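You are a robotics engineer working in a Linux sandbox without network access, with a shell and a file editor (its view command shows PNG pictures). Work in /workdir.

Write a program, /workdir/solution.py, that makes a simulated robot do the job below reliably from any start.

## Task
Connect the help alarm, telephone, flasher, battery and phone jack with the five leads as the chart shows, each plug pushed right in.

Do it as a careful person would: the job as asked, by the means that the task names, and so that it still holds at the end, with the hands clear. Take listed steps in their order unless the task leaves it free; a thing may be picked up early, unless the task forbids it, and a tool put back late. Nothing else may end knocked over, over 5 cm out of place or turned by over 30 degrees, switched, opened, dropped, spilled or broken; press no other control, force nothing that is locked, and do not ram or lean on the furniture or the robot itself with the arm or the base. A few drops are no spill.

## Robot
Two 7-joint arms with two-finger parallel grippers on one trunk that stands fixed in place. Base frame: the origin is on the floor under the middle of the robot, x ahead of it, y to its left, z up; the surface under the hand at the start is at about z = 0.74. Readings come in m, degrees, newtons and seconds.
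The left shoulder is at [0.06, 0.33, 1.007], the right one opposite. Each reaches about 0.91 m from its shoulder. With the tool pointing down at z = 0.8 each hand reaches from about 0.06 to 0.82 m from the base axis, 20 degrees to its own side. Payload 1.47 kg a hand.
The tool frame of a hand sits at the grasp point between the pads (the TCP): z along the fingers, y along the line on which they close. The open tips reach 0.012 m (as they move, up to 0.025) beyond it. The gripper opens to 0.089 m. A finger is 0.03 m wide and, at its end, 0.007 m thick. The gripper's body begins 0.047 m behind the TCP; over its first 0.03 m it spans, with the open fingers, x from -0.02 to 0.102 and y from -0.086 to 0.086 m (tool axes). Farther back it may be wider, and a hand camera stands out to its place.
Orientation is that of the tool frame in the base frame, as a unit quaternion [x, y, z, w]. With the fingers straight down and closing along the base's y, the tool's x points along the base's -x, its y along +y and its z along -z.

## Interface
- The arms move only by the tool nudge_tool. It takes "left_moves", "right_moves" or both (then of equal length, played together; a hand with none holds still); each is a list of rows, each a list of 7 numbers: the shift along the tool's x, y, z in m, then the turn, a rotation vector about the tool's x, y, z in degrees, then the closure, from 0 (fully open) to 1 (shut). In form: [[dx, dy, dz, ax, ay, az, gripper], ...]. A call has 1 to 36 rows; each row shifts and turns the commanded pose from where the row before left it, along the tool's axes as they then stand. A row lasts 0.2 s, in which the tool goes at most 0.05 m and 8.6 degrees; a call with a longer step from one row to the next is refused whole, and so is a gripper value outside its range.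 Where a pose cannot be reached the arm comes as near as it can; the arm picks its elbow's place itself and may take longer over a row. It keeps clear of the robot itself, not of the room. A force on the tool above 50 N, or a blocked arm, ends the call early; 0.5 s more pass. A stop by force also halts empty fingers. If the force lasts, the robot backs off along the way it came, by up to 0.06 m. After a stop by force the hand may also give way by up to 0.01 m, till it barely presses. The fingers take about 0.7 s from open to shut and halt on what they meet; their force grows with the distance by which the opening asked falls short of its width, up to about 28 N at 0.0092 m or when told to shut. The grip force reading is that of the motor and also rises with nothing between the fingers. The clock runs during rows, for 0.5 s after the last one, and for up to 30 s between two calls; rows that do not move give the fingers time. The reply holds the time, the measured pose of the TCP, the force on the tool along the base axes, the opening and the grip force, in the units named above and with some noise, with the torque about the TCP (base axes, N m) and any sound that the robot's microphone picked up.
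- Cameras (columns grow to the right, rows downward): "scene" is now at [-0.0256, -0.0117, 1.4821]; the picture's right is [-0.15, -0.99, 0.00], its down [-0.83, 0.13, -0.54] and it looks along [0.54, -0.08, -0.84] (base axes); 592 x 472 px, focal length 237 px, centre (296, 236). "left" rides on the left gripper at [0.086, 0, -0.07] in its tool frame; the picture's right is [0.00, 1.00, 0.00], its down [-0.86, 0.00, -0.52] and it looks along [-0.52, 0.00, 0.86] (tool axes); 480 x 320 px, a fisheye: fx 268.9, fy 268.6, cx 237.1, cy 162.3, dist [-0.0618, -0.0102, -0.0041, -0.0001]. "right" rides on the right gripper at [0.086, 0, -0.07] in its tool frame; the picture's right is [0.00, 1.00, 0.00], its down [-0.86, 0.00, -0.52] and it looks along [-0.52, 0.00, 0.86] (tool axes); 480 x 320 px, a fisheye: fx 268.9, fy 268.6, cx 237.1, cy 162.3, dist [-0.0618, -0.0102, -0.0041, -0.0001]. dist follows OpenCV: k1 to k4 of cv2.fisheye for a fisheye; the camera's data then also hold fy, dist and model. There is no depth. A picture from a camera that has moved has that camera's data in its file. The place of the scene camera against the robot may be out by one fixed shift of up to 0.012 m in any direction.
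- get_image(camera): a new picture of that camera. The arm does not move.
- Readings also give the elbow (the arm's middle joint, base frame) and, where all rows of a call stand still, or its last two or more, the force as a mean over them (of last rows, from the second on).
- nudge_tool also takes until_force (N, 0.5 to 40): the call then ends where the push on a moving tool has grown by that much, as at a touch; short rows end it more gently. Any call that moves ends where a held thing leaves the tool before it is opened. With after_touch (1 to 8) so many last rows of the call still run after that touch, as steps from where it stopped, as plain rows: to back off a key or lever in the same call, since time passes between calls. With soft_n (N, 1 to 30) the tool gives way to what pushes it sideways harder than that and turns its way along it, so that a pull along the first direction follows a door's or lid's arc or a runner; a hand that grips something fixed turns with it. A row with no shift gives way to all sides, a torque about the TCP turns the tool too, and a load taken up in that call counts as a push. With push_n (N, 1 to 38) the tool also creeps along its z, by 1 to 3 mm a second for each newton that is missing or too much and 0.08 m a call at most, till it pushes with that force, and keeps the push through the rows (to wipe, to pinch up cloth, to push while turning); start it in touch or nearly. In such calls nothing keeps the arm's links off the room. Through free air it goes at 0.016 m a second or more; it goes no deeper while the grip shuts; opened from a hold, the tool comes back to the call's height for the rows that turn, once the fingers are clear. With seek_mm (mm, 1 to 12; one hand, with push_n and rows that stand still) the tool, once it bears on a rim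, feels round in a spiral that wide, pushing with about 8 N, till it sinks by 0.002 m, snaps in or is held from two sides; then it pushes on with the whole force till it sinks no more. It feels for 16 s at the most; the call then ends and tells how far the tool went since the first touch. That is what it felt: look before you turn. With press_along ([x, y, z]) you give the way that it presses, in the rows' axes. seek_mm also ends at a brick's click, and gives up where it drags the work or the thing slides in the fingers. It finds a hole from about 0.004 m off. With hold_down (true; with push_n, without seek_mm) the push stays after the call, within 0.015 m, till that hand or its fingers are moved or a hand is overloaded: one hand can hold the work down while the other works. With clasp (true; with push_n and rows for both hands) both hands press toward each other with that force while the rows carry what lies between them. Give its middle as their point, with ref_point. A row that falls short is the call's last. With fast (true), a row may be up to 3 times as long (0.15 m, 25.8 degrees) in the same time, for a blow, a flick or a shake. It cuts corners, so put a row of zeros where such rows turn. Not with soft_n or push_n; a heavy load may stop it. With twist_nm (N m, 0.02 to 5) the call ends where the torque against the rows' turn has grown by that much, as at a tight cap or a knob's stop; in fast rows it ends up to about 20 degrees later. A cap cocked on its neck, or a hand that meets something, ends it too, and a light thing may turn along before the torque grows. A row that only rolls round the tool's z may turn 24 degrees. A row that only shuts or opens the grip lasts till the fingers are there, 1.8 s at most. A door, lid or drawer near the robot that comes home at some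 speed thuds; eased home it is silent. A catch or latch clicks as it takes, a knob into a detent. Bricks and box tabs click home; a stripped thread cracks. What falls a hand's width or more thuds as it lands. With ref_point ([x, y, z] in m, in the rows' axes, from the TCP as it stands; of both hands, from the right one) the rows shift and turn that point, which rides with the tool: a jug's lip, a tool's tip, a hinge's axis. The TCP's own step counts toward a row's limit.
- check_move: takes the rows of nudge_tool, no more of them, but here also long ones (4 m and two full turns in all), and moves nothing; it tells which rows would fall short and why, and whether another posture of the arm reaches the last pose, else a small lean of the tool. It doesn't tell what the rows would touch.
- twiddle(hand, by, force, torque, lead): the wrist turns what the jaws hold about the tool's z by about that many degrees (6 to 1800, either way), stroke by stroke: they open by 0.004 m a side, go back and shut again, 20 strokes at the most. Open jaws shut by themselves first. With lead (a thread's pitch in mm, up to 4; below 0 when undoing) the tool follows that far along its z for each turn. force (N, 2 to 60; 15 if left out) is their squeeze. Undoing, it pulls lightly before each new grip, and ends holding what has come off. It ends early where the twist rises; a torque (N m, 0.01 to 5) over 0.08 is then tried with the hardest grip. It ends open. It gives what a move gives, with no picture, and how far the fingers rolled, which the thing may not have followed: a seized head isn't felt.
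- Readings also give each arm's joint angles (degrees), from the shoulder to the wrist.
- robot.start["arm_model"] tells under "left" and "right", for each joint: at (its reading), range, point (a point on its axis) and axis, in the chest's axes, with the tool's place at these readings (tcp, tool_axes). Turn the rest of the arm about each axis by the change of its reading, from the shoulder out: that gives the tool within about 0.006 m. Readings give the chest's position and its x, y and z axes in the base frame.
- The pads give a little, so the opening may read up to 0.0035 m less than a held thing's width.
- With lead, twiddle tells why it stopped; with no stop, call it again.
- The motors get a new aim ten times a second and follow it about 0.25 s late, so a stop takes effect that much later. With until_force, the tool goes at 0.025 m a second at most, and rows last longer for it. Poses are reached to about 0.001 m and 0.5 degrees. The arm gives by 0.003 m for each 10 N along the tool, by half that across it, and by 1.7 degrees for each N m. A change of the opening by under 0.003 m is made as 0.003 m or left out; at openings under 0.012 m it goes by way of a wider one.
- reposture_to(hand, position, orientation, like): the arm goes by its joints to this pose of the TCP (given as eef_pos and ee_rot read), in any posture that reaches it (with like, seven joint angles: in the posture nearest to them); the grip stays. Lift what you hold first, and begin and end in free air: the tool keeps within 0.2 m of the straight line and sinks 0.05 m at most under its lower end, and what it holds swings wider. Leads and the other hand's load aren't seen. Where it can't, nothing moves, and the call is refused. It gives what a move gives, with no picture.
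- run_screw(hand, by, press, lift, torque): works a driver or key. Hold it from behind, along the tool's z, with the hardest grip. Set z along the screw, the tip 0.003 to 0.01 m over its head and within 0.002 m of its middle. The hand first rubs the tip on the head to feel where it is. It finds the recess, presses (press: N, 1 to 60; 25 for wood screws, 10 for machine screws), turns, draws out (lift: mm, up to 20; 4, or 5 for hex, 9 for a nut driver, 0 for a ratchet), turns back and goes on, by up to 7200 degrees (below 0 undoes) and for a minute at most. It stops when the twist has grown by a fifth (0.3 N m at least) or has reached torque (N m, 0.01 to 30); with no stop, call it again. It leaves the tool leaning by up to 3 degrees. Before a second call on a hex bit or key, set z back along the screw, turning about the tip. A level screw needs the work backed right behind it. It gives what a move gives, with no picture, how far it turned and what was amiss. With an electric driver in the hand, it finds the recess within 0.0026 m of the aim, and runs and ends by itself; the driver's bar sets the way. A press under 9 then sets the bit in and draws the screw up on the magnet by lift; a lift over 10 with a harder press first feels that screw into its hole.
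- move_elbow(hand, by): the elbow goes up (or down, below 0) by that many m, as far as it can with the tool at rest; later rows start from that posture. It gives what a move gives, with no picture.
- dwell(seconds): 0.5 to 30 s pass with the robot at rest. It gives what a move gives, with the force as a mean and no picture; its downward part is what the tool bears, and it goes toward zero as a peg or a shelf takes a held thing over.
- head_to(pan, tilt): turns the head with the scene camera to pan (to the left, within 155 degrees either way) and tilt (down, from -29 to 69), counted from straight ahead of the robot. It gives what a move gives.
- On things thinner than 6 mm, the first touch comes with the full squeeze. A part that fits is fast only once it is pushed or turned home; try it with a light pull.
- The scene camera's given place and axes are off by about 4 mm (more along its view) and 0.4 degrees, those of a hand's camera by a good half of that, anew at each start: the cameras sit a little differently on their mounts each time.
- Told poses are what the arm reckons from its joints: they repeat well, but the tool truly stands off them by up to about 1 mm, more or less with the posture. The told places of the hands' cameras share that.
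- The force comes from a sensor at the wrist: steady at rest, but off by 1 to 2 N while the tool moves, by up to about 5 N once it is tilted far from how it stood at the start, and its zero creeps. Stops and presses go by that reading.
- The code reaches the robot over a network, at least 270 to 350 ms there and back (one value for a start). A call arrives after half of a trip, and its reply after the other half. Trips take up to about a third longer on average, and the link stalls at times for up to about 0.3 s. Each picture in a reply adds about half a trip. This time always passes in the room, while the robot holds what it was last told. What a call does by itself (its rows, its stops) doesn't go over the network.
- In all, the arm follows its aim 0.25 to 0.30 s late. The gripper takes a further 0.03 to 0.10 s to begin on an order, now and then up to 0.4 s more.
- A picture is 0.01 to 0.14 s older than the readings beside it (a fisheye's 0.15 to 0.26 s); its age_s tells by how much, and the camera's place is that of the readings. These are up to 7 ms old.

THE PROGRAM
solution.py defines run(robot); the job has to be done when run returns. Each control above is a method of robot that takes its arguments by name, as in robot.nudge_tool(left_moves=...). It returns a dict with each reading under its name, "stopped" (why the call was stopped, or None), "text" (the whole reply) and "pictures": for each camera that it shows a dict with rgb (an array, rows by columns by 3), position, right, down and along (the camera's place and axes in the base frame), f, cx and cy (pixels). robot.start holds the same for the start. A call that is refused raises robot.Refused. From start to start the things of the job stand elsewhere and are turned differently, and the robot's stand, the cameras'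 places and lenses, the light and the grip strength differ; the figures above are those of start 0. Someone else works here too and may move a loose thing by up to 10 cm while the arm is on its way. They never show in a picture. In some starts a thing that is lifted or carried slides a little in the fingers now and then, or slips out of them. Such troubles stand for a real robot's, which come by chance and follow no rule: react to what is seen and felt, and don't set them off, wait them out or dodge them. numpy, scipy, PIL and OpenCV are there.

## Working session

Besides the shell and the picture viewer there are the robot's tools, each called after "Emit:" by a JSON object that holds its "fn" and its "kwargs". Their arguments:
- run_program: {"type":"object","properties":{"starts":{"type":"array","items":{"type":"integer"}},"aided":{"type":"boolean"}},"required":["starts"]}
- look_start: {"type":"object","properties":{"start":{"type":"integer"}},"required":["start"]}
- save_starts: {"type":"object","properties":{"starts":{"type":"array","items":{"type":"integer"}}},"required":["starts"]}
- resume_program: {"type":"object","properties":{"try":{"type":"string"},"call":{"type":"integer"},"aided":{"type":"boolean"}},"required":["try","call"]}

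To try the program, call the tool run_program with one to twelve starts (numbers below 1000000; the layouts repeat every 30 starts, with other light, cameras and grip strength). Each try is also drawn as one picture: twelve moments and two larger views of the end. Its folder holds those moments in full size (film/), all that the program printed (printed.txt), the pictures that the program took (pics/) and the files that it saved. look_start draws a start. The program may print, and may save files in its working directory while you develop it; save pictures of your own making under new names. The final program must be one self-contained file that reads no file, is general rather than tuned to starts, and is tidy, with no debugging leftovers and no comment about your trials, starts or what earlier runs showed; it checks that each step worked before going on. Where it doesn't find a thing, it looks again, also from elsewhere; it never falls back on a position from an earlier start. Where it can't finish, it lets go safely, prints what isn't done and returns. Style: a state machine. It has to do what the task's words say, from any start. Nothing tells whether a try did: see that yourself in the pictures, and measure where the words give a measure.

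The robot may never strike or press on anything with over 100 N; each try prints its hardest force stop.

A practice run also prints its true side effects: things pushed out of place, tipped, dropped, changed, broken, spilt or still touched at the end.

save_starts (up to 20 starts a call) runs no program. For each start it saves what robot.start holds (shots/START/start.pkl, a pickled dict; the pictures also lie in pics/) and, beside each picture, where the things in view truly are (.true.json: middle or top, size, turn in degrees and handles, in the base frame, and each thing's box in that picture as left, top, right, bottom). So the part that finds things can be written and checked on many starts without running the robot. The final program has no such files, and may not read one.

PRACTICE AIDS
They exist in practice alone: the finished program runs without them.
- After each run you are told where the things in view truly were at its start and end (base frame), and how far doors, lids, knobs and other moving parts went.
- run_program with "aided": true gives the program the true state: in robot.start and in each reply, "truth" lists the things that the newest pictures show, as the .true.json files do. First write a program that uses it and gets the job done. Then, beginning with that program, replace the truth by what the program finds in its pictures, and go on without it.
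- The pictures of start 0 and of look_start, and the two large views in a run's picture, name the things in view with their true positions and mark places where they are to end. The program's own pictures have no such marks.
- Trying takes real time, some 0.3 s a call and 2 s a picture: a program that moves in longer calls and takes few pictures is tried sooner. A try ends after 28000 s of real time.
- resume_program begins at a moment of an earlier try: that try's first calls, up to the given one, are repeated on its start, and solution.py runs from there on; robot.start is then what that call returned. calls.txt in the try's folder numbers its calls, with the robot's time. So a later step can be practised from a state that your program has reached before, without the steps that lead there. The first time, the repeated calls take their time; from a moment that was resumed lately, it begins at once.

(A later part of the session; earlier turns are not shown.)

```bash
cd /workdir; sed -n 1,420p src/e_job.py
```

```text
# --------------------------------------------------------------------------- the job

PLAIN_FACE = 2.9        # scores from which a face, a plug and a socket's hole count as found
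PLAIN_PLUG = 0.62
PLAIN_HOLE = 0.45
GUARD = 4.0             # N at which a move near the things is stopped
TRIES = 14              # setbacks and detours after which a lead is given up

# Where the hands look from: forward and to the side of the row's middle, and the height.
VIEWPOINTS = [(-0.17, 0.19, 0.26), (-0.22, 0.29, 0.26), (-0.12, 0.13, 0.24), (-0.27, 0.16, 0.28)]
# Where the nose is tried (left, up) after it has met the socket's rim so many times.
SEARCH = np.array([(0, 0), (0, 1.5), (0, -1.5), (1.5, 0), (-1.5, 0)]) / 1000


class State(Enum):
    SURVEY = auto()     # find the devices and the loose plugs, and check the seated ones
    CHOOSE = auto()     # the next plug, its hand and its way
    HOVER = auto()      # look at the plug from close by
    PICK = auto()
    CARRY = auto()
    LAY = auto()        # put the plug down at a better place
    ALIGN = auto()      # sight the socket through the fingers
    PUSH = auto()       # one short step into the socket
    HOLD = auto()       # the other hand holds the device down
    BACK_OFF = auto()   # the nose has missed the hole
    REGRIP = auto()     # the plug is stuck part of the way in
    SEAT = auto()       # it has snapped in; push it against its stop
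    RELEASE = auto()
    RECOVER = auto()    # after a setback: put down what is held and clear the hands
    FINISH = auto()


@dataclass
class Task:
    """One plug's move: into the socket at one end of its lead, or first to a resting place."""
    colour: str
    end: tuple
    plug: np.ndarray
    rest: np.ndarray
    arm: Arm
    grip: Grip
    joints: np.ndarray
    cost: float
    held: bool = False
    raised: float = 0.0             # how much higher than planned the hand took the plug
    profile: np.ndarray = None      # how the plug then looked between the fingers
    mouth: Pose = None              # the hand's pose with the nose at the socket's mouth
    zero: np.ndarray = None         # the force reading before the nose touches
    peak: float = 0.0               # the hardest push before the snap
    misses: int = 0
    regrips: int = 0
    helped: bool = False

    @property
    def kind(self):
        return kind_of(self.colour)


class Job:
    def __init__(self, robot):
        self.rig = Rig(robot)
        self.row = np.array([0.63, 0.0, 0.0])       # the middle of the devices' fronts; straight ahead at first
        self.faces, self.plugs, self.views = {}, {}, []
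        self.pushed = set()                         # the sockets into which a plug has been pushed
        self.home = set()                           # those in which it is still seen
        self.doubtful = set()                       # those in which it was not heard to snap in
        self.tries = Counter()                      # for each lead, and for each hand and grip used on it
        self.task = self.helper = self.hemmed = None

    def run(self):
        state = State.SURVEY
        while state is not None:
            try:
                state = getattr(self, state.name.lower())()
            except Setback as setback:
                print(f"{state.name}: {setback}")
                self.count_try()
                if state is State.FINISH:
                    break
                state = State.RECOVER if self.tries[None] < TRIES else State.FINISH
        self.report()

    def count_try(self):
        task = self.task
        self.tries.update([task.colour, (task.colour, task.arm), (task.colour, task.grip)] if task else [None])

    def open_ends(self, colour):
        return [end for end in CHART[colour] if end not in self.home]

    def taken(self, name):
        return [label for device, label in self.home if device == name]

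    def hanging(self, colour):
        """The other leads whose cords hang from sockets."""
        return [other for other in CHART if other != colour and len(self.open_ends(other)) < 2]

    def leads_to_do(self):
        """The leads that are not done or given up; one that is half done comes first."""
        leads = [colour for colour in CHART if self.open_ends(colour) and self.tries[colour] < TRIES]
        return sorted(leads, key=lambda colour: (self.tries[colour] // 7, len(self.open_ends(colour))))

    # ---- SURVEY

    def survey(self):
        self.task, self.hemmed, self.views, lost = None, None, [], list(DEVICES)
        for viewpoint in VIEWPOINTS:
            fronts, overhead = self.look_round(*viewpoint)
            self.views += fronts + overhead
            for name in DEVICES:
                if name in lost and self.locate_device(name, fronts):
                    lost.remove(name)
                for view in fronts if name not in lost else []:
                    view.hide(device_box(name, self.faces[name]))
            if not lost:
                self.row = row_of(self.faces)
                self.home = {end for end in self.pushed if filled(self.views, self.faces[end[0]], socket_of(end)) > 0.3}
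                note("gone" if self.home != self.pushed else "face", self.pushed - self.home)
                self.locate_plugs()
                if all(len(self.plugs[c]) == len(self.open_ends(c)) for c in self.leads_to_do()[:1]):
                    break
        if lost:
            raise Setback(f"the {lost[0]} was not found")
        return State.CHOOSE

    def look_round(self, forward, side, height):
        """Both hands look at the devices' fronts and then straight down at the table."""
        poses = {}
        for arm in self.rig.in_turn():
            own = [tool_pose(spot(self.row, forward, arm.side * side, height), self.row[2], pitch) for pitch in (20, 0)]
            arm.rise()
            arm.aim_fingers(FULL_OPENING)
            if not (arm.can_follow(own) and np.linalg.norm(arm.pose.position - own[0].position) < 0.05):
                joints, cost = arm.chain.plan(own)
                if np.isinf(cost):
                    continue
                arm.enter(own[0], joints)
            poses[arm] = own
        views = [], []
        for turn in range(2 if poses else 0):
            self.rig.play({arm: arm.rows([own[turn]]) + [arm.still()] * 3 for arm, own in poses.items()})
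            views[turn].extend(arm.look(calibrate=not self.home and turn == 0) for arm in poses)
        return views

    def locate_device(self, name, views):
        """Fit a device where it last stood, or else search for it; says whether its place is known."""
        def best(finds):
            return max(finds, key=lambda find: find[1], default=(None, 0))

        taken, known = self.taken(name), name in self.faces
        face, score = best(rated_face(view, name, self.faces[name], taken) for view in views if known)
        note("face", name, face, score)
        if score < PLAIN_FACE and known and DEVICES[name].friction == FIXED:
            return True
        if score < PLAIN_FACE:
            found = best(find_face(view, name, taken) for view in views)
            note("face", name, *found)
            if found[1] >= PLAIN_FACE:
                face, score = found
            elif score < 0.85 * PLAIN_FACE:
                return False
        self.faces[name] = face
        return True

    def mask(self, view):
        """Leave the devices and the plugs in them out of a view."""
        for name, face in self.faces.items():
            view.hide(device_box(name, face, 0.002))
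        for end in self.home:
            side = socket_of(end).side
            view.hide(box(self.faces[end[0]], [-0.036, 0], [side - 0.009, side + 0.009], [0.028, 0.044]))
        return view

    def locate_plugs(self):
        finds = [(pose, score, colour) for view in map(self.mask, self.views) for colour in CHART
                 if self.open_ends(colour) for pose, score in spot_plugs(view, colour, self.hanging(colour))]
        finds = [find for find in apart(finds) if find[1] >= PLAIN_PLUG]
        note("plugs", finds)
        self.plugs = {colour: [pose for pose, _, own in finds if own == colour][:len(self.open_ends(colour))]
                      for colour in CHART}

    # ---- CHOOSE

    def choose(self):
        for colour in self.leads_to_do():
            self.task = self.next_move(colour)
            if self.task:
                return State.HOVER
            print(f"CHOOSE: no way is seen for the {colour} lead")
            self.tries[colour] += 4
        return State.SURVEY if self.leads_to_do() else State.FINISH

    def next_move(self, colour):
        """The best move for a lead: its left plug belongs in its left socket, so that it gets no loop."""
        ends = sorted(self.open_ends(colour), key=lambda end: local(self.row, self.socket_place(end))[1])
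        plugs = sorted(self.plugs[colour], key=lambda plug: local(self.row, plug)[1])
        pairs = list(zip(plugs, ends)) if len(plugs) == len(ends) else [(p, e) for p in plugs for e in ends]
        pairs.sort(key=lambda pair: (self.covers_mate(plugs, *pair), np.linalg.norm(pair[0][:2] - self.socket_place(pair[1])[:2])))
        firm = sorted(FIRM_GRIPS, key=lambda grip: self.tries[colour, grip] // 3)
        for plug, end in pairs:
            hemmed = plug is self.hemmed
            task = None if hemmed else self.plan_move(colour, end, plug, None, firm)
            task = task or self.plan_relay(colour, end, plug, ([] if hemmed else firm) + LIGHT_GRIPS[:1] + CORD_GRIPS[-1:])
            if task:
                return task
        return None

    def socket_place(self, end):
        return spot(self.faces[end[0]], 0, socket_of(end).side, SOCKET_AXIS)

    def covers_mate(self, plugs, plug, end):
        """Whether the cord from a socket would hang over or across the lead's other plug."""
        own, socket = local(self.row, plug)[1], local(self.row, self.socket_place(end))[1]
        mates = [local(self.row, mate)[1] for mate in plugs if mate is not plug]
        return any(np.sign(own - mate) * (socket - mate) < 0.06 for mate in mates)

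    def arms_for(self, end):
        """The arms that leave the other hand a way to the place where the device is held down."""
        socket = socket_of(end)
        return [arm for arm in self.rig.arms if not socket.hold or arm.side * (socket.side - socket.hold[1]) > -0.02]

    def clear_of_plugs(self, plug, grip):
        """Whether the fingers come down clear of the plugs that stick out of sockets."""
        fingers = spot(plug, BODY / 2 - SET_BACK + grip.along - FINGER_HALF)
        return all((np.abs(local(self.faces[end[0]], fingers) - (-0.025, socket_of(end).side)) > (0.042, 0.034)).any()
                   for end in self.home)

    def goal_pose(self, end, rest, grip, gap=STAND_OFF):
        return socket_pose(self.faces[end[0]], socket_of(end), grip, gap) if rest is None else grasp_pose(rest, grip)

    def whole_route(self, colour, end, plug, rest, grip):
        """The hand's way down to a plug and on to its goal, if it keeps off the devices."""
        start = grasp_pose(plug, grip)
        way = carry_route(start, self.goal_pose(end, rest, grip), self.faces, nose_reach(colour, grip))
        if way and clear_of_devices([start], self.faces, margin=0.003) and self.clear_of_plugs(plug, grip):
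            return [start, *way, self.goal_pose(end, rest, grip, -0.01)]
        return None

    def plan_move(self, colour, end, plug, rest, grips):
        """The easiest way to take a plug to its socket or to a resting place, if there is one."""
        arms = self.arms_for(end) if rest is None else self.rig.arms
        for grip in grips:
            route = self.whole_route(colour, end, plug, rest, grip)
            if route:
                tasks = [Task(colour, end, plug, rest, arm, grip, *arm.chain.plan([at_height(route[0], ENTRY), *route]))
                         for arm in arms]
                side = local(self.row, (route[0].position + route[-1].position) / 2)[1]
                task = min(tasks, key=lambda task: task.cost - 4 * task.arm.side * side + self.tries[colour, task.arm] // 3)
                if np.isfinite(task.cost):
                    return task
        return None

    def resting_places(self, colour, end, plug):
        """Places within a lead's reach: first bare ones near the plug and its socket, not across its mate."""
        face, side = self.faces[end[0]], socket_of(end).side
        moves = lattice(span(-0.25, -0.07, 0.02), side + span(-0.20, 0.20, 0.02), [-28, 0, 28])
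        rests = np.column_stack([place(face, moves)[:, :2], face[2] + moves[:, 2]])
        bare = bareness(self.views, rests)
        cost = np.linalg.norm(rests[:, :2] - plug[:2], axis=1) + np.hypot(moves[:, 0], moves[:, 1] - side) * 1.3 \
            + np.abs(moves[:, 2]) * 0.002 + 8 * np.maximum(0.99 - bare, 0)
        usable = (bare > 0.85) & (np.abs(local(self.row, rests)[:, 1]) < 0.42)
        (other,) = set(CHART[colour]) - {end}
        way = np.sign(local(self.faces[other[0]], self.socket_place(end))[1] - socket_of(other).side)
        mates = [self.socket_place(other)] if other in self.home else \
            [mate for mate in self.plugs[colour] if np.linalg.norm(mate[:2] - plug[:2]) > 0.02]
        for mate in mates:
            across = way * (local(self.row, rests)[:, 1] - local(self.row, mate)[1])
            cost += 0.3 * (across < 0.03)
            usable &= np.linalg.norm(rests[:, :2] - mate[:2], axis=1) < 0.29
        return rests[usable][np.argsort(cost[usable])]

    def plan_relay(self, colour, end, plug, grips):
        """A move to a bare place from which the plug can be taken to its socket in one go."""
        for rest in self.resting_places(colour, end, plug)[self.tries[colour]:][:150]:
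            onward = self.plan_move(colour, end, rest, None, FIRM_GRIPS[:1])
            leeway = onward and all(self.plan_move(colour, end, rest + (0, 0, turn), None, FIRM_GRIPS)
                                    for turn in (-7, 7))
            task = leeway and self.plan_move(colour, end, plug, rest, grips)
            if task:
                return task
        return None

    # ---- HOVER, PICK, CARRY, LAY

    def make_room(self, arm, points):
        """Take the other hand aside if it is near any of the points."""
        other = self.rig.other(arm)
        needed = max(other.side * local(self.row, point)[1] for point in points) + 0.25
        if other.side * local(self.row, other.pose.position)[1] < needed - 0.01:
            for side, forward in lattice(np.minimum(needed, HAND_OUT[other.side]), [-0.17, -0.12, -0.22, -0.05]):
                pose = tool_pose(spot(self.row, forward, other.side * side, 0.28), self.row[2], 0)
                joints, cost = other.chain.plan([pose])
                if np.isfinite(cost):
                    return other.enter(pose, joints)

    def hover(self):
        task, arm, hanging = self.task, self.task.arm, self.hanging(self.task.colour)
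        grasp = grasp_pose(task.plug, task.grip)
        self.make_room(arm, [grasp.position, self.goal_pose(task.end, task.rest, task.grip).position])
        arm.enter(at_height(grasp, ENTRY), task.joints)
        arm.aim_fingers(task.grip.opening)
        arm.go(at_height(grasp, OVER - 0.02))
        for _ in range(3):
            arm.go(shifted(grasp_pose(task.plug, task.grip), LOOK_RISE * UP), until_force=GUARD)
            view = self.mask(arm.look())
            finds = [pose for pose, score in spot_plugs(view, task.colour, hanging)
                     if score >= PLAIN_PLUG - 0.1 and np.linalg.norm(pose[:2] - task.plug[:2]) < 0.025
                     and abs(wrap(pose[2] - task.plug[2])) < 30]
            if not finds:
                break
            change = finds[0] - task.plug
            task.plug[:] = finds[0]
            note("hover", change, clutter(view, task.plug, task.grip, hanging))
            if np.linalg.norm(change[:2]) < 0.008 and abs(wrap(change[2])) < 10:
                break
        if not finds and colour_share(view, task.colour, task.plug) < 0.6:
            raise Setback(f"the {task.colour} plug is no longer where it was seen")
        if task.grip not in FIRM_GRIPS:
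            self.find_light_hold(view, hanging)
        elif not finds or clutter(view, task.plug, task.grip, hanging) > 0.022 + 0.0012 * self.tries[task.colour] ** 2:
            self.hemmed = task.plug
            return State.CHOOSE
        return State.PICK

    def find_light_hold(self, view, hanging):
        """Settle on the part of the plug or its cord that is least hemmed in."""
        task = self.task
        holds = [(task.plug, grip) for grip in LIGHT_GRIPS] \
            + [(along_cord(view, task.colour, task.plug, 0.006 - grip.along), grip) for grip in CORD_GRIPS]
        holds.sort(key=lambda hold: clutter(view, *hold, hanging) + 0.7 * abs(hold[1].along)
                   + 0.06 * self.tries[task.colour, hold[1]])
        note("holds", [(hold[1].along, clutter(view, *hold, hanging)) for hold in holds])
        for plug, grip in holds:
            route = self.whole_route(task.colour, task.end, plug, task.rest, grip)
            if route and task.arm.can_follow(route):
                task.plug, task.grip = plug, grip
                task.arm.aim_fingers(grip.opening)
                task.arm.go(shifted(route[0], LOOK_RISE * UP), step=0.015)
                return
        raise Setback(f"the {task.colour} plug is out of reach")

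    def pick(self):
        task, arm = self.task, self.task.arm
        grasp = grasp_pose(task.plug, task.grip)
        arm.go(shifted(grasp, 0.015 * UP), until_force=GUARD + 1)
        arm.move(grasp, step=0.0025, until_force=GUARD)
        task.raised = arm.pose.position[2] - grasp.position[2]
        if task.raised > 0.002:
            raise Setback(f"something lies beside the {task.colour} plug")
        arm.set_fingers(0)
        self.check_grip()
        task.held, task.profile = True, held_profile(arm.look(), held_points(arm.pose, task.grip))
        return State.CARRY

    def check_grip(self):
        task, opening = self.task, self.task.arm.opening
        if task.grip in FIRM_GRIPS:
            right = abs(opening - task.kind.width) < 0.0012
        else:
            right = 0.0012 < opening < 0.024
        if not right:
            task.held &= opening > 0.0012
            raise Setback(f"the fingers do not hold the {task.colour} plug alone ({opening:.4f} m)")

    def carry(self):
        task, arm = self.task, self.task.arm
        arm.nudge(0.008 * UP, step=0.008)
        if task.grip not in FIRM_GRIPS:
            arm.nudge(-0.035 * ahead(task.plug[2]), until_force=GUARD + 2)
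        goal = shifted(self.goal_pose(task.end, task.rest, task.grip), task.raised * UP)
        route = carry_route(arm.pose, goal, self.faces, nose_reach(task.colour, task.grip))
        if route is None:
            raise Setback("there is no way past the devices")
        arm.go(*(route if task.rest is None else route[:-1]), until_force=GUARD + 2)
        self.check_grip()
        return State.ALIGN if task.rest is None else State.LAY

    def lay(self):
        self.put_down()
        self.count_try()
        return State.SURVEY

    def put_down(self):
        task, arm = self.task, self.task.arm
        down = at_height(arm.pose, grasp_pose(task.plug, task.grip).position[2] + task.raised + 0.001)
        if not arm.move(shifted(down, 0.012 * UP), until_force=GUARD)["stopped"]:
            arm.move(down, step=0.0025, until_force=GUARD - 1)
        self.let_go()

    def let_go(self):
        arm = self.task.arm
        arm.set_fingers(arm.opening + 0.011)
        self.task.held = False
        arm.nudge(0.06 * UP, step=0.02)

    # ---- ALIGN, PUSH, HOLD, BACK_OFF, REGRIP, SEAT, RELEASE

    def sighting_pose(self, gap=STAND_OFF):
        task = self.task
        left, up = SEARCH[task.misses]
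        return shifted(self.goal_pose(task.end, None, task.grip, gap),
                       left * leftward(self.faces[task.end[0]][2]) + (up + task.raised + 0.0004) * UP)

    def align(self):
        task, arm, name = self.task, self.task.arm, self.task.end[0]
        for _ in range(4):
            view = arm.look()
            face, score = sight_socket(view, name, task.end[1], self.faces[name], self.taken(name))
            note("align", face - self.faces[name], score, slide(task.profile, held_profile(view, held_points(arm.pose, task.grip))))
            if score < PLAIN_HOLE:
                raise Setback(f"{task.end[1]} of the {name} is no longer where it was seen")
            self.faces[name] = face
            if np.linalg.norm(self.sighting_pose().position - arm.pose.position) < 0.004:
                break
            arm.go(self.sighting_pose(), until_force=GUARD)
        self.check_grip()
        steps, gain = slide(task.profile, held_profile(view, held_points(arm.pose, task.grip)))
        if abs(steps) >= 3 and gain > 0.07 and self.tries[task.colour] < TRIES / 2:
            raise Setback(f"the {task.colour} plug has slid in the fingers")
```

```bash
cd /workdir; sed -n 420,600p src/e_job.py; cat src/d_geo.py
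```

```text
            raise Setback(f"the {task.colour} plug has slid in the fingers")
        task.mouth, task.zero, task.peak = self.sighting_pose(task.kind.nose), arm.force, 0.0
        arm.go(self.sighting_pose(task.kind.nose + 0.003), step=0.006)
        self.rig.snapped = False
        return State.PUSH

    def socket_axes(self):
        yaw = self.faces[self.task.end[0]][2]
        return np.array([ahead(yaw), leftward(yaw), UP])

    def load(self):
        """How hard the plug is pushed in, is pushed to the left by its socket, and bears down."""
        return self.socket_axes() @ (self.task.arm.force - self.task.zero) * (-1, 1, 1)

    def offset(self):
        """How far the nose is past the socket's mouth, to the left of it and over it."""
        return self.socket_axes() @ (self.task.arm.pose.position - self.task.mouth.position)

    def step_in(self):
        """Push a little further, giving way sideways and bearing down so that the device does not slide."""
        task, (push, side, down), offset = self.task, self.load(), self.offset()
        note("push", *(1000 * offset), push, side, down, self.rig.snapped)
        if offset[0] < 0 and push < 1:
            return task.arm.press(((0.002, 0, 0) - offset) @ self.socket_axes(), step=0.002)
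        wanted = push + (11 if offset[0] > task.kind.nose + 0.004 else 6) - friction_at(task.end)
        most = 0 if self.helper or offset[0] < 0.002 or push < 2.5 else 16 if bears_down(task.end) else 5
        step = (0.002 if offset[0] < 0.003 or push > 30 else 0.003, 0.00015 * side,
                np.clip(0.00035 * (down - np.clip(wanted, 0, most)), -0.0025, 0.001))
        return task.arm.press(step @ self.socket_axes())

    def push(self):
        task, (push, _, down), (depth, _, height) = self.task, self.load(), self.offset()
        if self.rig.snapped:
            return State.SEAT
        task.peak = max(task.peak, push)
        if (depth < 0.002 and push > 7) or (depth > 0.009 and task.peak < 1.5):
            return State.BACK_OFF
        if height < -0.003:
            return State.REGRIP if down > 3 else State.BACK_OFF
        if bears_down(task.end):
            sliding = depth > task.kind.nose + 0.005
        else:
            sliding = depth > task.kind.nose + 0.003 or (depth > 0.004 and push > friction_at(task.end) + down - 1)
        if (sliding or FORCE_HOLD and depth > 0.005) and socket_of(task.end).hold and not task.helped:
            return State.HOLD
        if (push < 34 + 2 * task.regrips and depth < task.kind.nose + 0.011 and self.step_in()) or self.rig.snapped:
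            return State.PUSH
        return State.REGRIP if depth > 0.006 else State.BACK_OFF

    def hold(self):
        task, helper, name = self.task, self.rig.other(self.task.arm), self.task.end[0]
        task.helped = True
        for route in press_routes(self.faces[name], DEVICES[name], socket_of(task.end), helper.side):
            joints, cost = helper.chain.plan(route)
            note("route", cost)
            with suppress(Setback):
                if np.isfinite(cost) and self.press_down(helper, name, route, joints):
                    return State.PUSH
            self.lift_helper()
        print(f"HOLD: the {helper.name} hand found no hold on the {name}")
        return State.PUSH

    def press_down(self, helper, name, route, joints):
        """The finger tips press straight down on a device, and draw it a little towards the plug."""
        helper.enter(route[0], joints)
        self.helper = helper
        helper.aim_fingers(0)
        helper.go(route[1], shifted(route[2], 0.005 * UP), step=0.025)
        zero = helper.force
        wanted = min(23, 42 - friction_at(self.task.end)) * UP + 4 * ahead(self.faces[name][2])
        helper.press(-0.008 * UP, step=0.0014)
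        for _ in range(6):
            missing = wanted - (helper.force - zero)
            note("hold", helper.force - zero, 1000 * (helper.pose.position - route[2].position), 1000 * helper.strain)
            if np.linalg.norm(missing) < 4 or np.linalg.norm(helper.pose.position - route[2].position) > 0.012:
                break
            if not helper.press(-0.8 * helper.give(missing), step=0.005):
                break
        return (helper.force - zero)[2] > 0.7 * wanted[2]

    def lift_helper(self):
        if self.helper:
            helper, self.helper = self.helper, None
            helper.relax()
            over = shifted(helper.pose, 0.05 * UP)
            helper.move(over, at_height(shifted(over, -0.09 * over.axes[:, 2]), ENTRY))

    def back_off(self):
        task, (depth, _, _) = self.task, self.offset()
        note("push", *(1000 * self.offset()), *self.load(), False)
        task.arm.relax()
        task.arm.nudge(-(STAND_OFF - task.kind.nose + depth) * self.socket_axes()[0], step=0.006)
        if depth > 0.005 or task.misses + 1 == len(SEARCH):
            raise Setback(f"the {task.colour} plug did not find its socket")
        task.misses += 1
        return State.ALIGN

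    def regrip(self):
        """Let the plug set itself straight in the socket, and take it anew."""
        task, arm, inward = self.task, self.task.arm, self.socket_axes()[0]
        note("push", *(1000 * self.offset()), *self.load(), False)
        arm.relax()
        task.regrips += 1
        if task.regrips == 3:
            self.doubtful.add(task.end)
            return State.RELEASE
        arm.set_fingers(arm.opening + 0.008)
        task.held = False
        arm.move(at_height(shifted(arm.pose, -0.002 * inward), task.mouth.position[2]))
        task.mouth, task.zero = shifted(arm.pose, -(task.kind.nose - 0.003) * inward), arm.force
        arm.set_fingers(0)
        self.check_grip()
        return State.PUSH

    def seat(self):
        for _ in range(3):
            depth = self.offset()[0]
            strong = self.step_in()
            if not strong or self.offset()[0] < depth + 0.0007 or self.load()[0] > self.task.peak + 4:
                break
        note("push", *(1000 * self.offset()), *self.load(), True)
        self.task.arm.relax()
        return State.RELEASE

    def release(self):
        self.let_go()
        self.lift_helper()
        self.pushed.add(self.task.end)
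        self.home.add(self.task.end)
        print(f"the {self.task.colour} plug is in {self.task.end[1]} of the {self.task.end[0]}")
        return State.SURVEY

    # ---- RECOVER, FINISH

    def recover(self):
        task = self.task
        self.lift_helper()
        if task and task.held:
            task.held = False
            for rest in [*self.resting_places(task.colour, task.end, task.plug)[:60], task.plug]:
                goal = grasp_pose(rest, task.grip)
                route = carry_route(task.arm.pose, goal, self.faces, nose_reach(task.colour, task.grip))
                if route and task.arm.can_follow(route):
                    task.arm.move(*route[:-1], until_force=GUARD + 3)
                    break
            self.put_down()
        elif task and task.arm.pose.position[2] < TABLE + 0.08:
            self.let_go()
        elif not task:
            for arm in self.rig.in_turn():
                arm.retire()
        return State.SURVEY

    def finish(self):
        for arm in self.rig.arms:
            arm.rise()

    def report(self):
        for colour, ends in CHART.items():
            for end in ends:
                if end not in self.home:
                    print(f"not done: the {colour} lead is not in {end[1]} of the {end[0]}")
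                elif end in self.doubtful:
                    print(f"in doubt: the {colour} plug did not snap into {end[1]} of the {end[0]}")


def run(robot):
    Job(robot).run()

# --------------------------------------------------------------------------- ways and grasps

FINGER_HALF = 0.015     # half a finger's width
TIP = 0.025             # how far the tips of nearly shut fingers stand beyond the TCP
SET_BACK = 0.004        # the fingers' front edge is this far behind the plug's shoulder
LOOK_RISE = 0.075       # a plug is looked at from this far over its grasp
CARRY_HEIGHT = 0.060    # of a carried plug's axis over the table
STAND_OFF = 0.032       # from a held plug's shoulder to the face, when the socket is sighted

# How a plug is taken: the hand's pitch, how far forward of the usual place on the plug,
# how high the finger tips stay over the table, and the opening with which they come down.
Grip = namedtuple("Grip", "pitch along gap opening")
FIRM_GRIPS = [Grip(pitch, 0.0, 0.001, 0.031) for pitch in (7, 2, 13)]
# These only serve to draw a plug out from among cords: by its boot, body or nose, or by its cord.
LIGHT_GRIPS = [Grip(0, -0.025, 0.0035, 0.018), Grip(0, 0.002, 0.0048, 0.025), Grip(0, 0.019, 0.0048, 0.025)]
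CORD_GRIPS = [Grip(0, -0.040, 0.0008, 0.016), Grip(0, -0.058, 0.0008, 0.016)]

# Corners of the fingers, the gripper's body, the camera and the wrist in the tool frame.
HAND = np.vstack([lattice([-0.015, 0.015], [-0.026, 0.026], [TIP, -0.01]),
                  lattice([-0.020, 0.040], [-0.065, 0, 0.065], [-0.047]),
                  lattice([0.070, 0.102], [-0.030, 0.030], [-0.047]),
                  lattice([-0.040], [-0.025, 0.025], [-0.10])])


def holding(shoulder, yaw, grip):
    """The hand's pose when the shoulder of the plug that it holds is at a point."""
    cos, sin = np.cos(np.radians(grip.pitch)), np.sin(np.radians(grip.pitch))
    forward = FINGER_HALF * cos + TIP * sin + SET_BACK - grip.along
    down = TIP * cos + FINGER_HALF * sin + grip.gap - PLUG_AXIS
    return tool_pose(shoulder - forward * ahead(yaw) + down * UP, yaw, grip.pitch)


def grasp_pose(plug, grip):
    return holding(spot(plug, BODY / 2, 0, PLUG_AXIS), plug[2], grip)


def socket_pose(face, socket, grip, gap):
    return holding(spot(face, -gap, socket.side, SOCKET_AXIS), face[2], grip)


def held_points(pose, grip):
    """Rows of points across a held plug, in half millimetres from its cord to its nose."""
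    level = holding(np.zeros(3), 0, grip)
    points = lattice(span(-0.048, 0.020, 0.0005), span(-0.006, 0.006, 0.001), [0]).reshape(-1, 13, 3)
    return pose.position + (points - level.position) @ level.axes @ pose.axes.T


def nose_reach(colour, grip):
    """How far a held plug's nose stands ahead of the fingers."""
    return max(0.0, SET_BACK - grip.along + kind_of(colour).nose)


def clear_of_devices(poses, faces, nose=0.0, margin=0.006):
    """Whether the hand, with a plug's nose ahead of its fingers, keeps off the devices at all poses."""
    corners = np.vstack([HAND, [-FINGER_HALF - nose, 0, TIP]])
    points = np.vstack([pose.position + corners @ pose.axes.T for pose in poses])
    heights = points[:, 2] - TABLE
    for name, face in faces.items():
        device = DEVICES[name]
        forward, left = local(face, points).T
        within = (np.abs(left) < device.width / 2 + margin) & (forward < device.depth + margin)
        if (within & (forward > -margin) & (heights < device.height + margin)).any() or \
                (within & (forward > 0.015 - margin) & (heights < device.peak + margin)).any():
            return False
    return True


def carry_route(start, end, faces, nose):
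    """Waypoints that lift a plug, take it across clear of the devices and end at a pose."""
    height = TABLE + CARRY_HEIGHT + TIP - PLUG_AXIS
    lifted, over = at_height(start, height), at_height(end, height)
    back = -ahead(np.mean([face[2] for face in faces.values()]))
    for detour in (0.0, 0.025, 0.05, 0.09, 0.14):
        route = [lifted, shifted(lifted, back * detour), shifted(over, back * detour), over]
        if clear_of_devices(trace(route, 0.012, 8)[2:-1] or [over], faces, nose):
            return [lifted, over, end] if detour == 0 else route + [end]
    return None


def press_routes(face, device, socket, side):
    """Ways for a hand's shut fingers down onto a device's top, leaning to its own side."""
    point = spot(face, *socket.hold, device.height)
    for turn in side * np.array([-68, -58, -45]):
        for lean in (28, 40, 52):
            pose = tool_pose(point, face[2] + turn + 180, -lean)
            pose = shifted(pose, -pose.axes @ (-FINGER_HALF, 0, TIP))
            over = shifted(pose, 0.05 * UP)
            yield [at_height(shifted(over, -0.09 * ahead(face[2] + turn)), ENTRY), over, pose]
```

```bash
cd /workdir; cat src/c_arm.py
```

```text
# --------------------------------------------------------------------------- the arms

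Pose = namedtuple("Pose", "position axes")

FULL_OPENING = 0.089
ENTRY = 0.97            # height of the TCP at which an arm may change its posture
OVER = 0.92             # height of the TCP at which a hand passes over everything on the table
MOST_STRAIN = 0.030     # how far a pressing hand may lag behind its aim
ELBOW_IN = 0.11         # an elbow stays this far from the middle
ELBOW_OUT = {1: 0.41, -1: 0.52}     # and this near to it; there is a wall on the left
HAND_OUT = {1: (0.40, 0.33), -1: (0.60, 0.50, 0.40)}        # how far aside of the row's middle a hand may wait
JOINT_ROOM = np.array([10, 10, 10, 5, 10, 10, 13])      # degrees kept from each joint's limits
ELBOW_UP_JOINTS = np.radians([0, -15, 0, 135, 0, 45, 0])


class Setback(Exception):
    """A step did not work out; the job goes on from a fresh look at the table."""


def tool_pose(position, yaw, pitch):
    """Fingers down and tipped forward by the pitch, with the camera behind them looking ahead."""
    axes = Rotation.from_euler("ZY", [yaw, 180 - pitch], degrees=True).as_matrix()
    return Pose(np.array(position, float), axes)


def shifted(pose, shift):
    return Pose(pose.position + shift, pose.axes)


def at_height(pose, height):
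    return shifted(pose, UP * (height - pose.position[2]))


def trace(poses, shift, turn):
    """The poses after the first along straight stretches, at most a shift and a turn apart."""
    steps = []
    for start, end in zip(poses, poses[1:]):
        way = end.position - start.position
        spin = Rotation.from_matrix(end.axes @ start.axes.T).as_rotvec()
        count = int(np.ceil(max(np.linalg.norm(way) / shift, np.degrees(np.linalg.norm(spin)) / turn, 1e-6)))
        steps += [Pose(start.position + way * part, Rotation.from_rotvec(spin * part).as_matrix() @ start.axes)
                  for part in np.arange(1, count + 1) / count]
    return steps


class Chain:
    """An arm's kinematics, for many postures at once (rows of joint angles in radians)."""

    def __init__(self, model, chest, side):
        self.zero, self.limits = np.radians(model["at"]), np.radians(model["range"])
        self.points, self.tcp = np.array(model["point"]) + chest, np.array(model["tcp"]) + chest
        self.axes = np.array(model["axis"]) / np.linalg.norm(model["axis"], axis=1, keepdims=True)
        self.tool, self.side = np.array(model["tool_axes"]).T, side

    def forward(self, joints):
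        """The tool's position and axes, the Jacobian and the elbow."""
        turn, shift = np.tile(np.eye(3), (len(joints), 1, 1)), np.zeros((len(joints), 3))
        points, axes = [], []
        for point, axis, angles in zip(self.points, self.axes, (joints - self.zero).T):
            points.append(turn @ point + shift)
            axes.append(turn @ axis)
            turn = turn @ Rotation.from_rotvec(angles[:, None] * axis).as_matrix()
            shift = points[-1] - turn @ point
        position = turn @ self.tcp + shift
        jacobian = np.stack([np.hstack([np.cross(a, position - p), a]) for a, p in zip(axes, points)], -1)
        return position, turn @ self.tool, jacobian, points[3]

    def solve(self, joints, pose, rounds=2):
        """The nearest postures that reach a pose, as the arm itself would come to them."""
        for _ in range(rounds):
            position, axes, jacobian, _ = self.forward(joints)
            spin = Rotation.from_matrix(pose.axes @ axes.transpose(0, 2, 1)).as_rotvec()
            error = np.hstack([pose.position - position, spin])[..., None]
            across = jacobian.transpose(0, 2, 1)
            change = (across @ np.linalg.solve(jacobian @ across + 2e-5 * np.eye(6), error))[..., 0]
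            joints = joints + change / np.maximum(1, np.abs(change).max(1, keepdims=True) / 0.4)
        return joints

    def postures(self, pose):
        """Postures that reach a pose, in order from the elbow swung one way to the other."""
        reach = pose.position - self.points[0]
        joints = ELBOW_UP_JOINTS[None] - np.arctan2(reach[1], reach[0]) * np.eye(7)[0]
        position, axes, _, _ = self.forward(joints)
        joints[0, 6] -= Rotation.from_matrix(axes[0].T @ pose.axes).as_rotvec()[2]
        for step in trace([Pose(position[0], self.forward(joints)[1][0]), pose], 0.06, 15):
            joints = self.solve(joints, step)
        found, joints, way = [joints[0]], np.repeat(joints, 2, 0), np.outer([1, -1], np.eye(7)[0])
        for _ in range(20):
            free = np.linalg.svd(self.forward(joints)[2])[2][:, -1]
            way = free * np.sign((free * way).sum(1, keepdims=True))
            joints = self.solve(joints + 0.16 * way, pose)
            found = [joints[0], *found, joints[1]]
        return np.array(found)

    def follow(self, joints, route):
        """The joint angles passed on a route from each posture, and whether the arm can go that way."""
        passed, able = [], np.ones(len(joints), bool)
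        for pose in [route[0]] + trace(route, 0.04, 12):
            joints = self.solve(joints, pose)
            position, _, _, elbow = self.forward(joints)
            out, hand_out = self.side * elbow[:, 1], self.side * pose.position[1]
            able &= (np.linalg.norm(position - pose.position, axis=1) < 0.001) & (elbow[:, 2] > 1.02) \
                & (ELBOW_IN < out) & (out < max(ELBOW_OUT[self.side], hand_out - 0.12))
            passed.append(joints)
        return np.array(passed), able

    def room(self, passed):
        """How many degrees each joint keeps from its limits."""
        return np.degrees(np.minimum(passed - self.limits[:, 0], self.limits[:, 1] - passed).min(0))

    def plan(self, route):
        """The posture in which to begin a route so that no joint nears a limit, and its cost."""
        passed, able = self.follow(self.postures(route[-1]), route[::-1])
        able[1:-1] &= able[:-2] & able[2:]
        passed[..., 6] -= 2 * np.pi * np.round((passed[..., 6].min(0) + passed[..., 6].max(0)) / (4 * np.pi))
        room = self.room(passed)
        cost = 3 * (ramp(room, 30, 0) ** 2).sum(1) + np.abs(np.linspace(-1, 1, len(able)))
        cost[~able | (room < JOINT_ROOM).any(1)] = np.inf
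        return passed[-1, cost.argmin()], cost.min()


class Rig:
    """The robot, with the newest readings that it gave and whether it has heard a plug snap in."""

    def __init__(self, robot):
        self.robot, self.readings, self.snapped = robot, robot.start, False
        self.left, self.right = Arm(self, "left"), Arm(self, "right")
        self.arms = (self.left, self.right)

    def call(self, control, **arguments):
        try:
            reply = getattr(self.robot, control)(**arguments)
        except self.robot.Refused as refusal:
            raise Setback(f"{control} was refused: {refusal}") from refusal
        if "left_eef_pos" in reply:
            self.readings = reply
        self.snapped |= "snap" in str(reply.get("heard", ""))
        return reply

    def play(self, rows, **options):
        """Run rows for one or both arms, in as many calls as they take, or until one is stopped."""
        length = max(len(own) for own in rows.values())
        rows = {arm: own + [arm.still()] * (length - len(own)) for arm, own in rows.items()}
        for first in range(0, length, 36):
            reply = self.call("nudge_tool", **options,
                              **{f"{arm.name}_moves": own[first:first + 36] for arm, own in rows.items()})
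            if reply["stopped"]:
                break
        return reply

    def in_turn(self):
        """The arms in the order in which they can go back to their own sides."""
        return sorted(self.arms, key=lambda arm: arm.side * arm.pose.position[1])

    def other(self, arm):
        return self.right if arm is self.left else self.left


class Arm:
    """One arm with its gripper and camera."""

    def __init__(self, rig, name):
        self.rig, self.name, self.side = rig, name, 1 if name == "left" else -1
        self.chain = Chain(rig.readings["arm_model"][name], np.array(rig.readings["chest position"]), self.side)
        self.closure, self.strain = 0.0, np.zeros(3)
        self.mount, self.mount_score = CAMERA_PLACE, 0.0

    def reading(self, key):
        return np.array(self.rig.readings[f"{self.name}_{key}"], float)

    @property
    def pose(self):
        return Pose(self.reading("eef_pos"), Rotation.from_quat(self.reading("ee_rot")).as_matrix())

    @property
    def opening(self):
        return float(self.reading("width"))

    @property
    def force(self):
        return self.reading("mean force" if f"{self.name}_mean force" in self.rig.readings else "contact_force")

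    def still(self):
        return [0.0] * 6 + [self.closure]

    def rows(self, waypoints, step=0.04):
        poses = [self.pose] + trace([self.pose, *waypoints], step, 8)
        return [[*map(float, a.axes.T @ (b.position - a.position)),
                 *map(float, Rotation.from_matrix(a.axes.T @ b.axes).as_rotvec(degrees=True)), self.closure]
                for a, b in zip(poses, poses[1:])]

    def move(self, *waypoints, step=0.04, **options):
        """Go through the waypoints and come to rest, or stop early on the way."""
        return self.rig.play({self: self.rows(waypoints, step) + [self.still()] * 2}, **options)

    def go(self, *waypoints, step=0.04, **options):
        """Like move, but the last waypoint has to be reached."""
        reply = self.move(*waypoints, step=step, **options)
        self.confirm(waypoints[-1], reply)

    def confirm(self, pose, reply):
        askew = Rotation.from_matrix(self.pose.axes.T @ pose.axes).magnitude()
        if reply["stopped"] or np.linalg.norm(self.pose.position - pose.position) > 0.006 or askew > 0.05:
            raise Setback(f"the {self.name} hand did not get where it was sent ({reply['stopped']})")

    def nudge(self, shift, step=0.04, **options):
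        return self.move(shifted(self.pose, shift), step=step, **options)

    def press(self, shift, step=0.004):
        """Shift the hand's aim against something; says whether the arm has strength to spare."""
        before = self.pose.position
        stopped = self.nudge(shift, step=step)["stopped"]
        self.strain = np.zeros(3) if stopped else self.strain + shift - (self.pose.position - before)
        return not stopped and np.linalg.norm(self.strain) < MOST_STRAIN

    def relax(self):
        if self.strain.any():
            self.nudge(-self.strain, step=0.008)
            self.strain = np.zeros(3)

    def give(self, force):
        """Roughly how far the hand yields to a force; it does so most by a swing about the shoulder."""
        out = (self.pose.position - self.chain.points[0]) * (1, 1, 0)
        soft = 0.57 * out / np.linalg.norm(out) + 0.82 * UP
        return 0.00025 * force + 0.0008 * soft * (soft @ force)

    def aim_fingers(self, opening):
        """Ask for an opening; the fingers go there during the next move."""
        self.closure = float(np.clip(1 - opening / FULL_OPENING, 0, 1))

    def set_fingers(self, opening):
        self.aim_fingers(opening)
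        self.rig.play({self: [self.still()] * 3})

    def can_follow(self, route):
        """Whether the arm can go along a route from its present posture."""
        passed, able = self.chain.follow(np.radians(self.reading("joint angles"))[None], [self.pose, *route])
        return able[0] and (self.chain.room(passed) > JOINT_ROOM - 3).all()

    def rise(self):
        """Go up clear of the table, and a little towards the shoulder if the arm is stretched."""
        if self.pose.position[2] < ENTRY - 0.015:
            reach = (self.pose.position - self.chain.points[0]) * (1, 1, 0)
            back = reach * min(0, 0.62 / np.linalg.norm(reach) - 1)
            self.move(at_height(self.pose, max(self.pose.position[2], OVER - 0.03)),
                      at_height(shifted(self.pose, back), ENTRY))

    def enter(self, pose, joints):
        """Rise, then take up a pose in a planned posture."""
        self.rise()
        reply = self.rig.call("reposture_to", hand=self.name, position=pose.position.tolist(),
                              orientation=Rotation.from_matrix(pose.axes).as_quat().tolist(),
                              like=np.degrees(joints).tolist())
        self.confirm(pose, reply)

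    def retire(self):
        """Go back in front of the arm's own shoulder, if there is a way."""
        pose = tool_pose((0.38, self.side * 0.27, ENTRY + 0.06), 0, 0)
        with suppress(Setback):
            self.enter(pose, self.chain.plan([pose])[0])

    def look(self, calibrate=False):
        picture = self.rig.call("get_image", camera=self.name)["pictures"][self.name]
        if calibrate and self.opening > FULL_OPENING - 0.001:
            mount, score = camera_mount(picture)
            if score > self.mount_score:
                self.mount, self.mount_score = mount, score
        return View(picture, self.pose.position, self.mount, self.opening)
```

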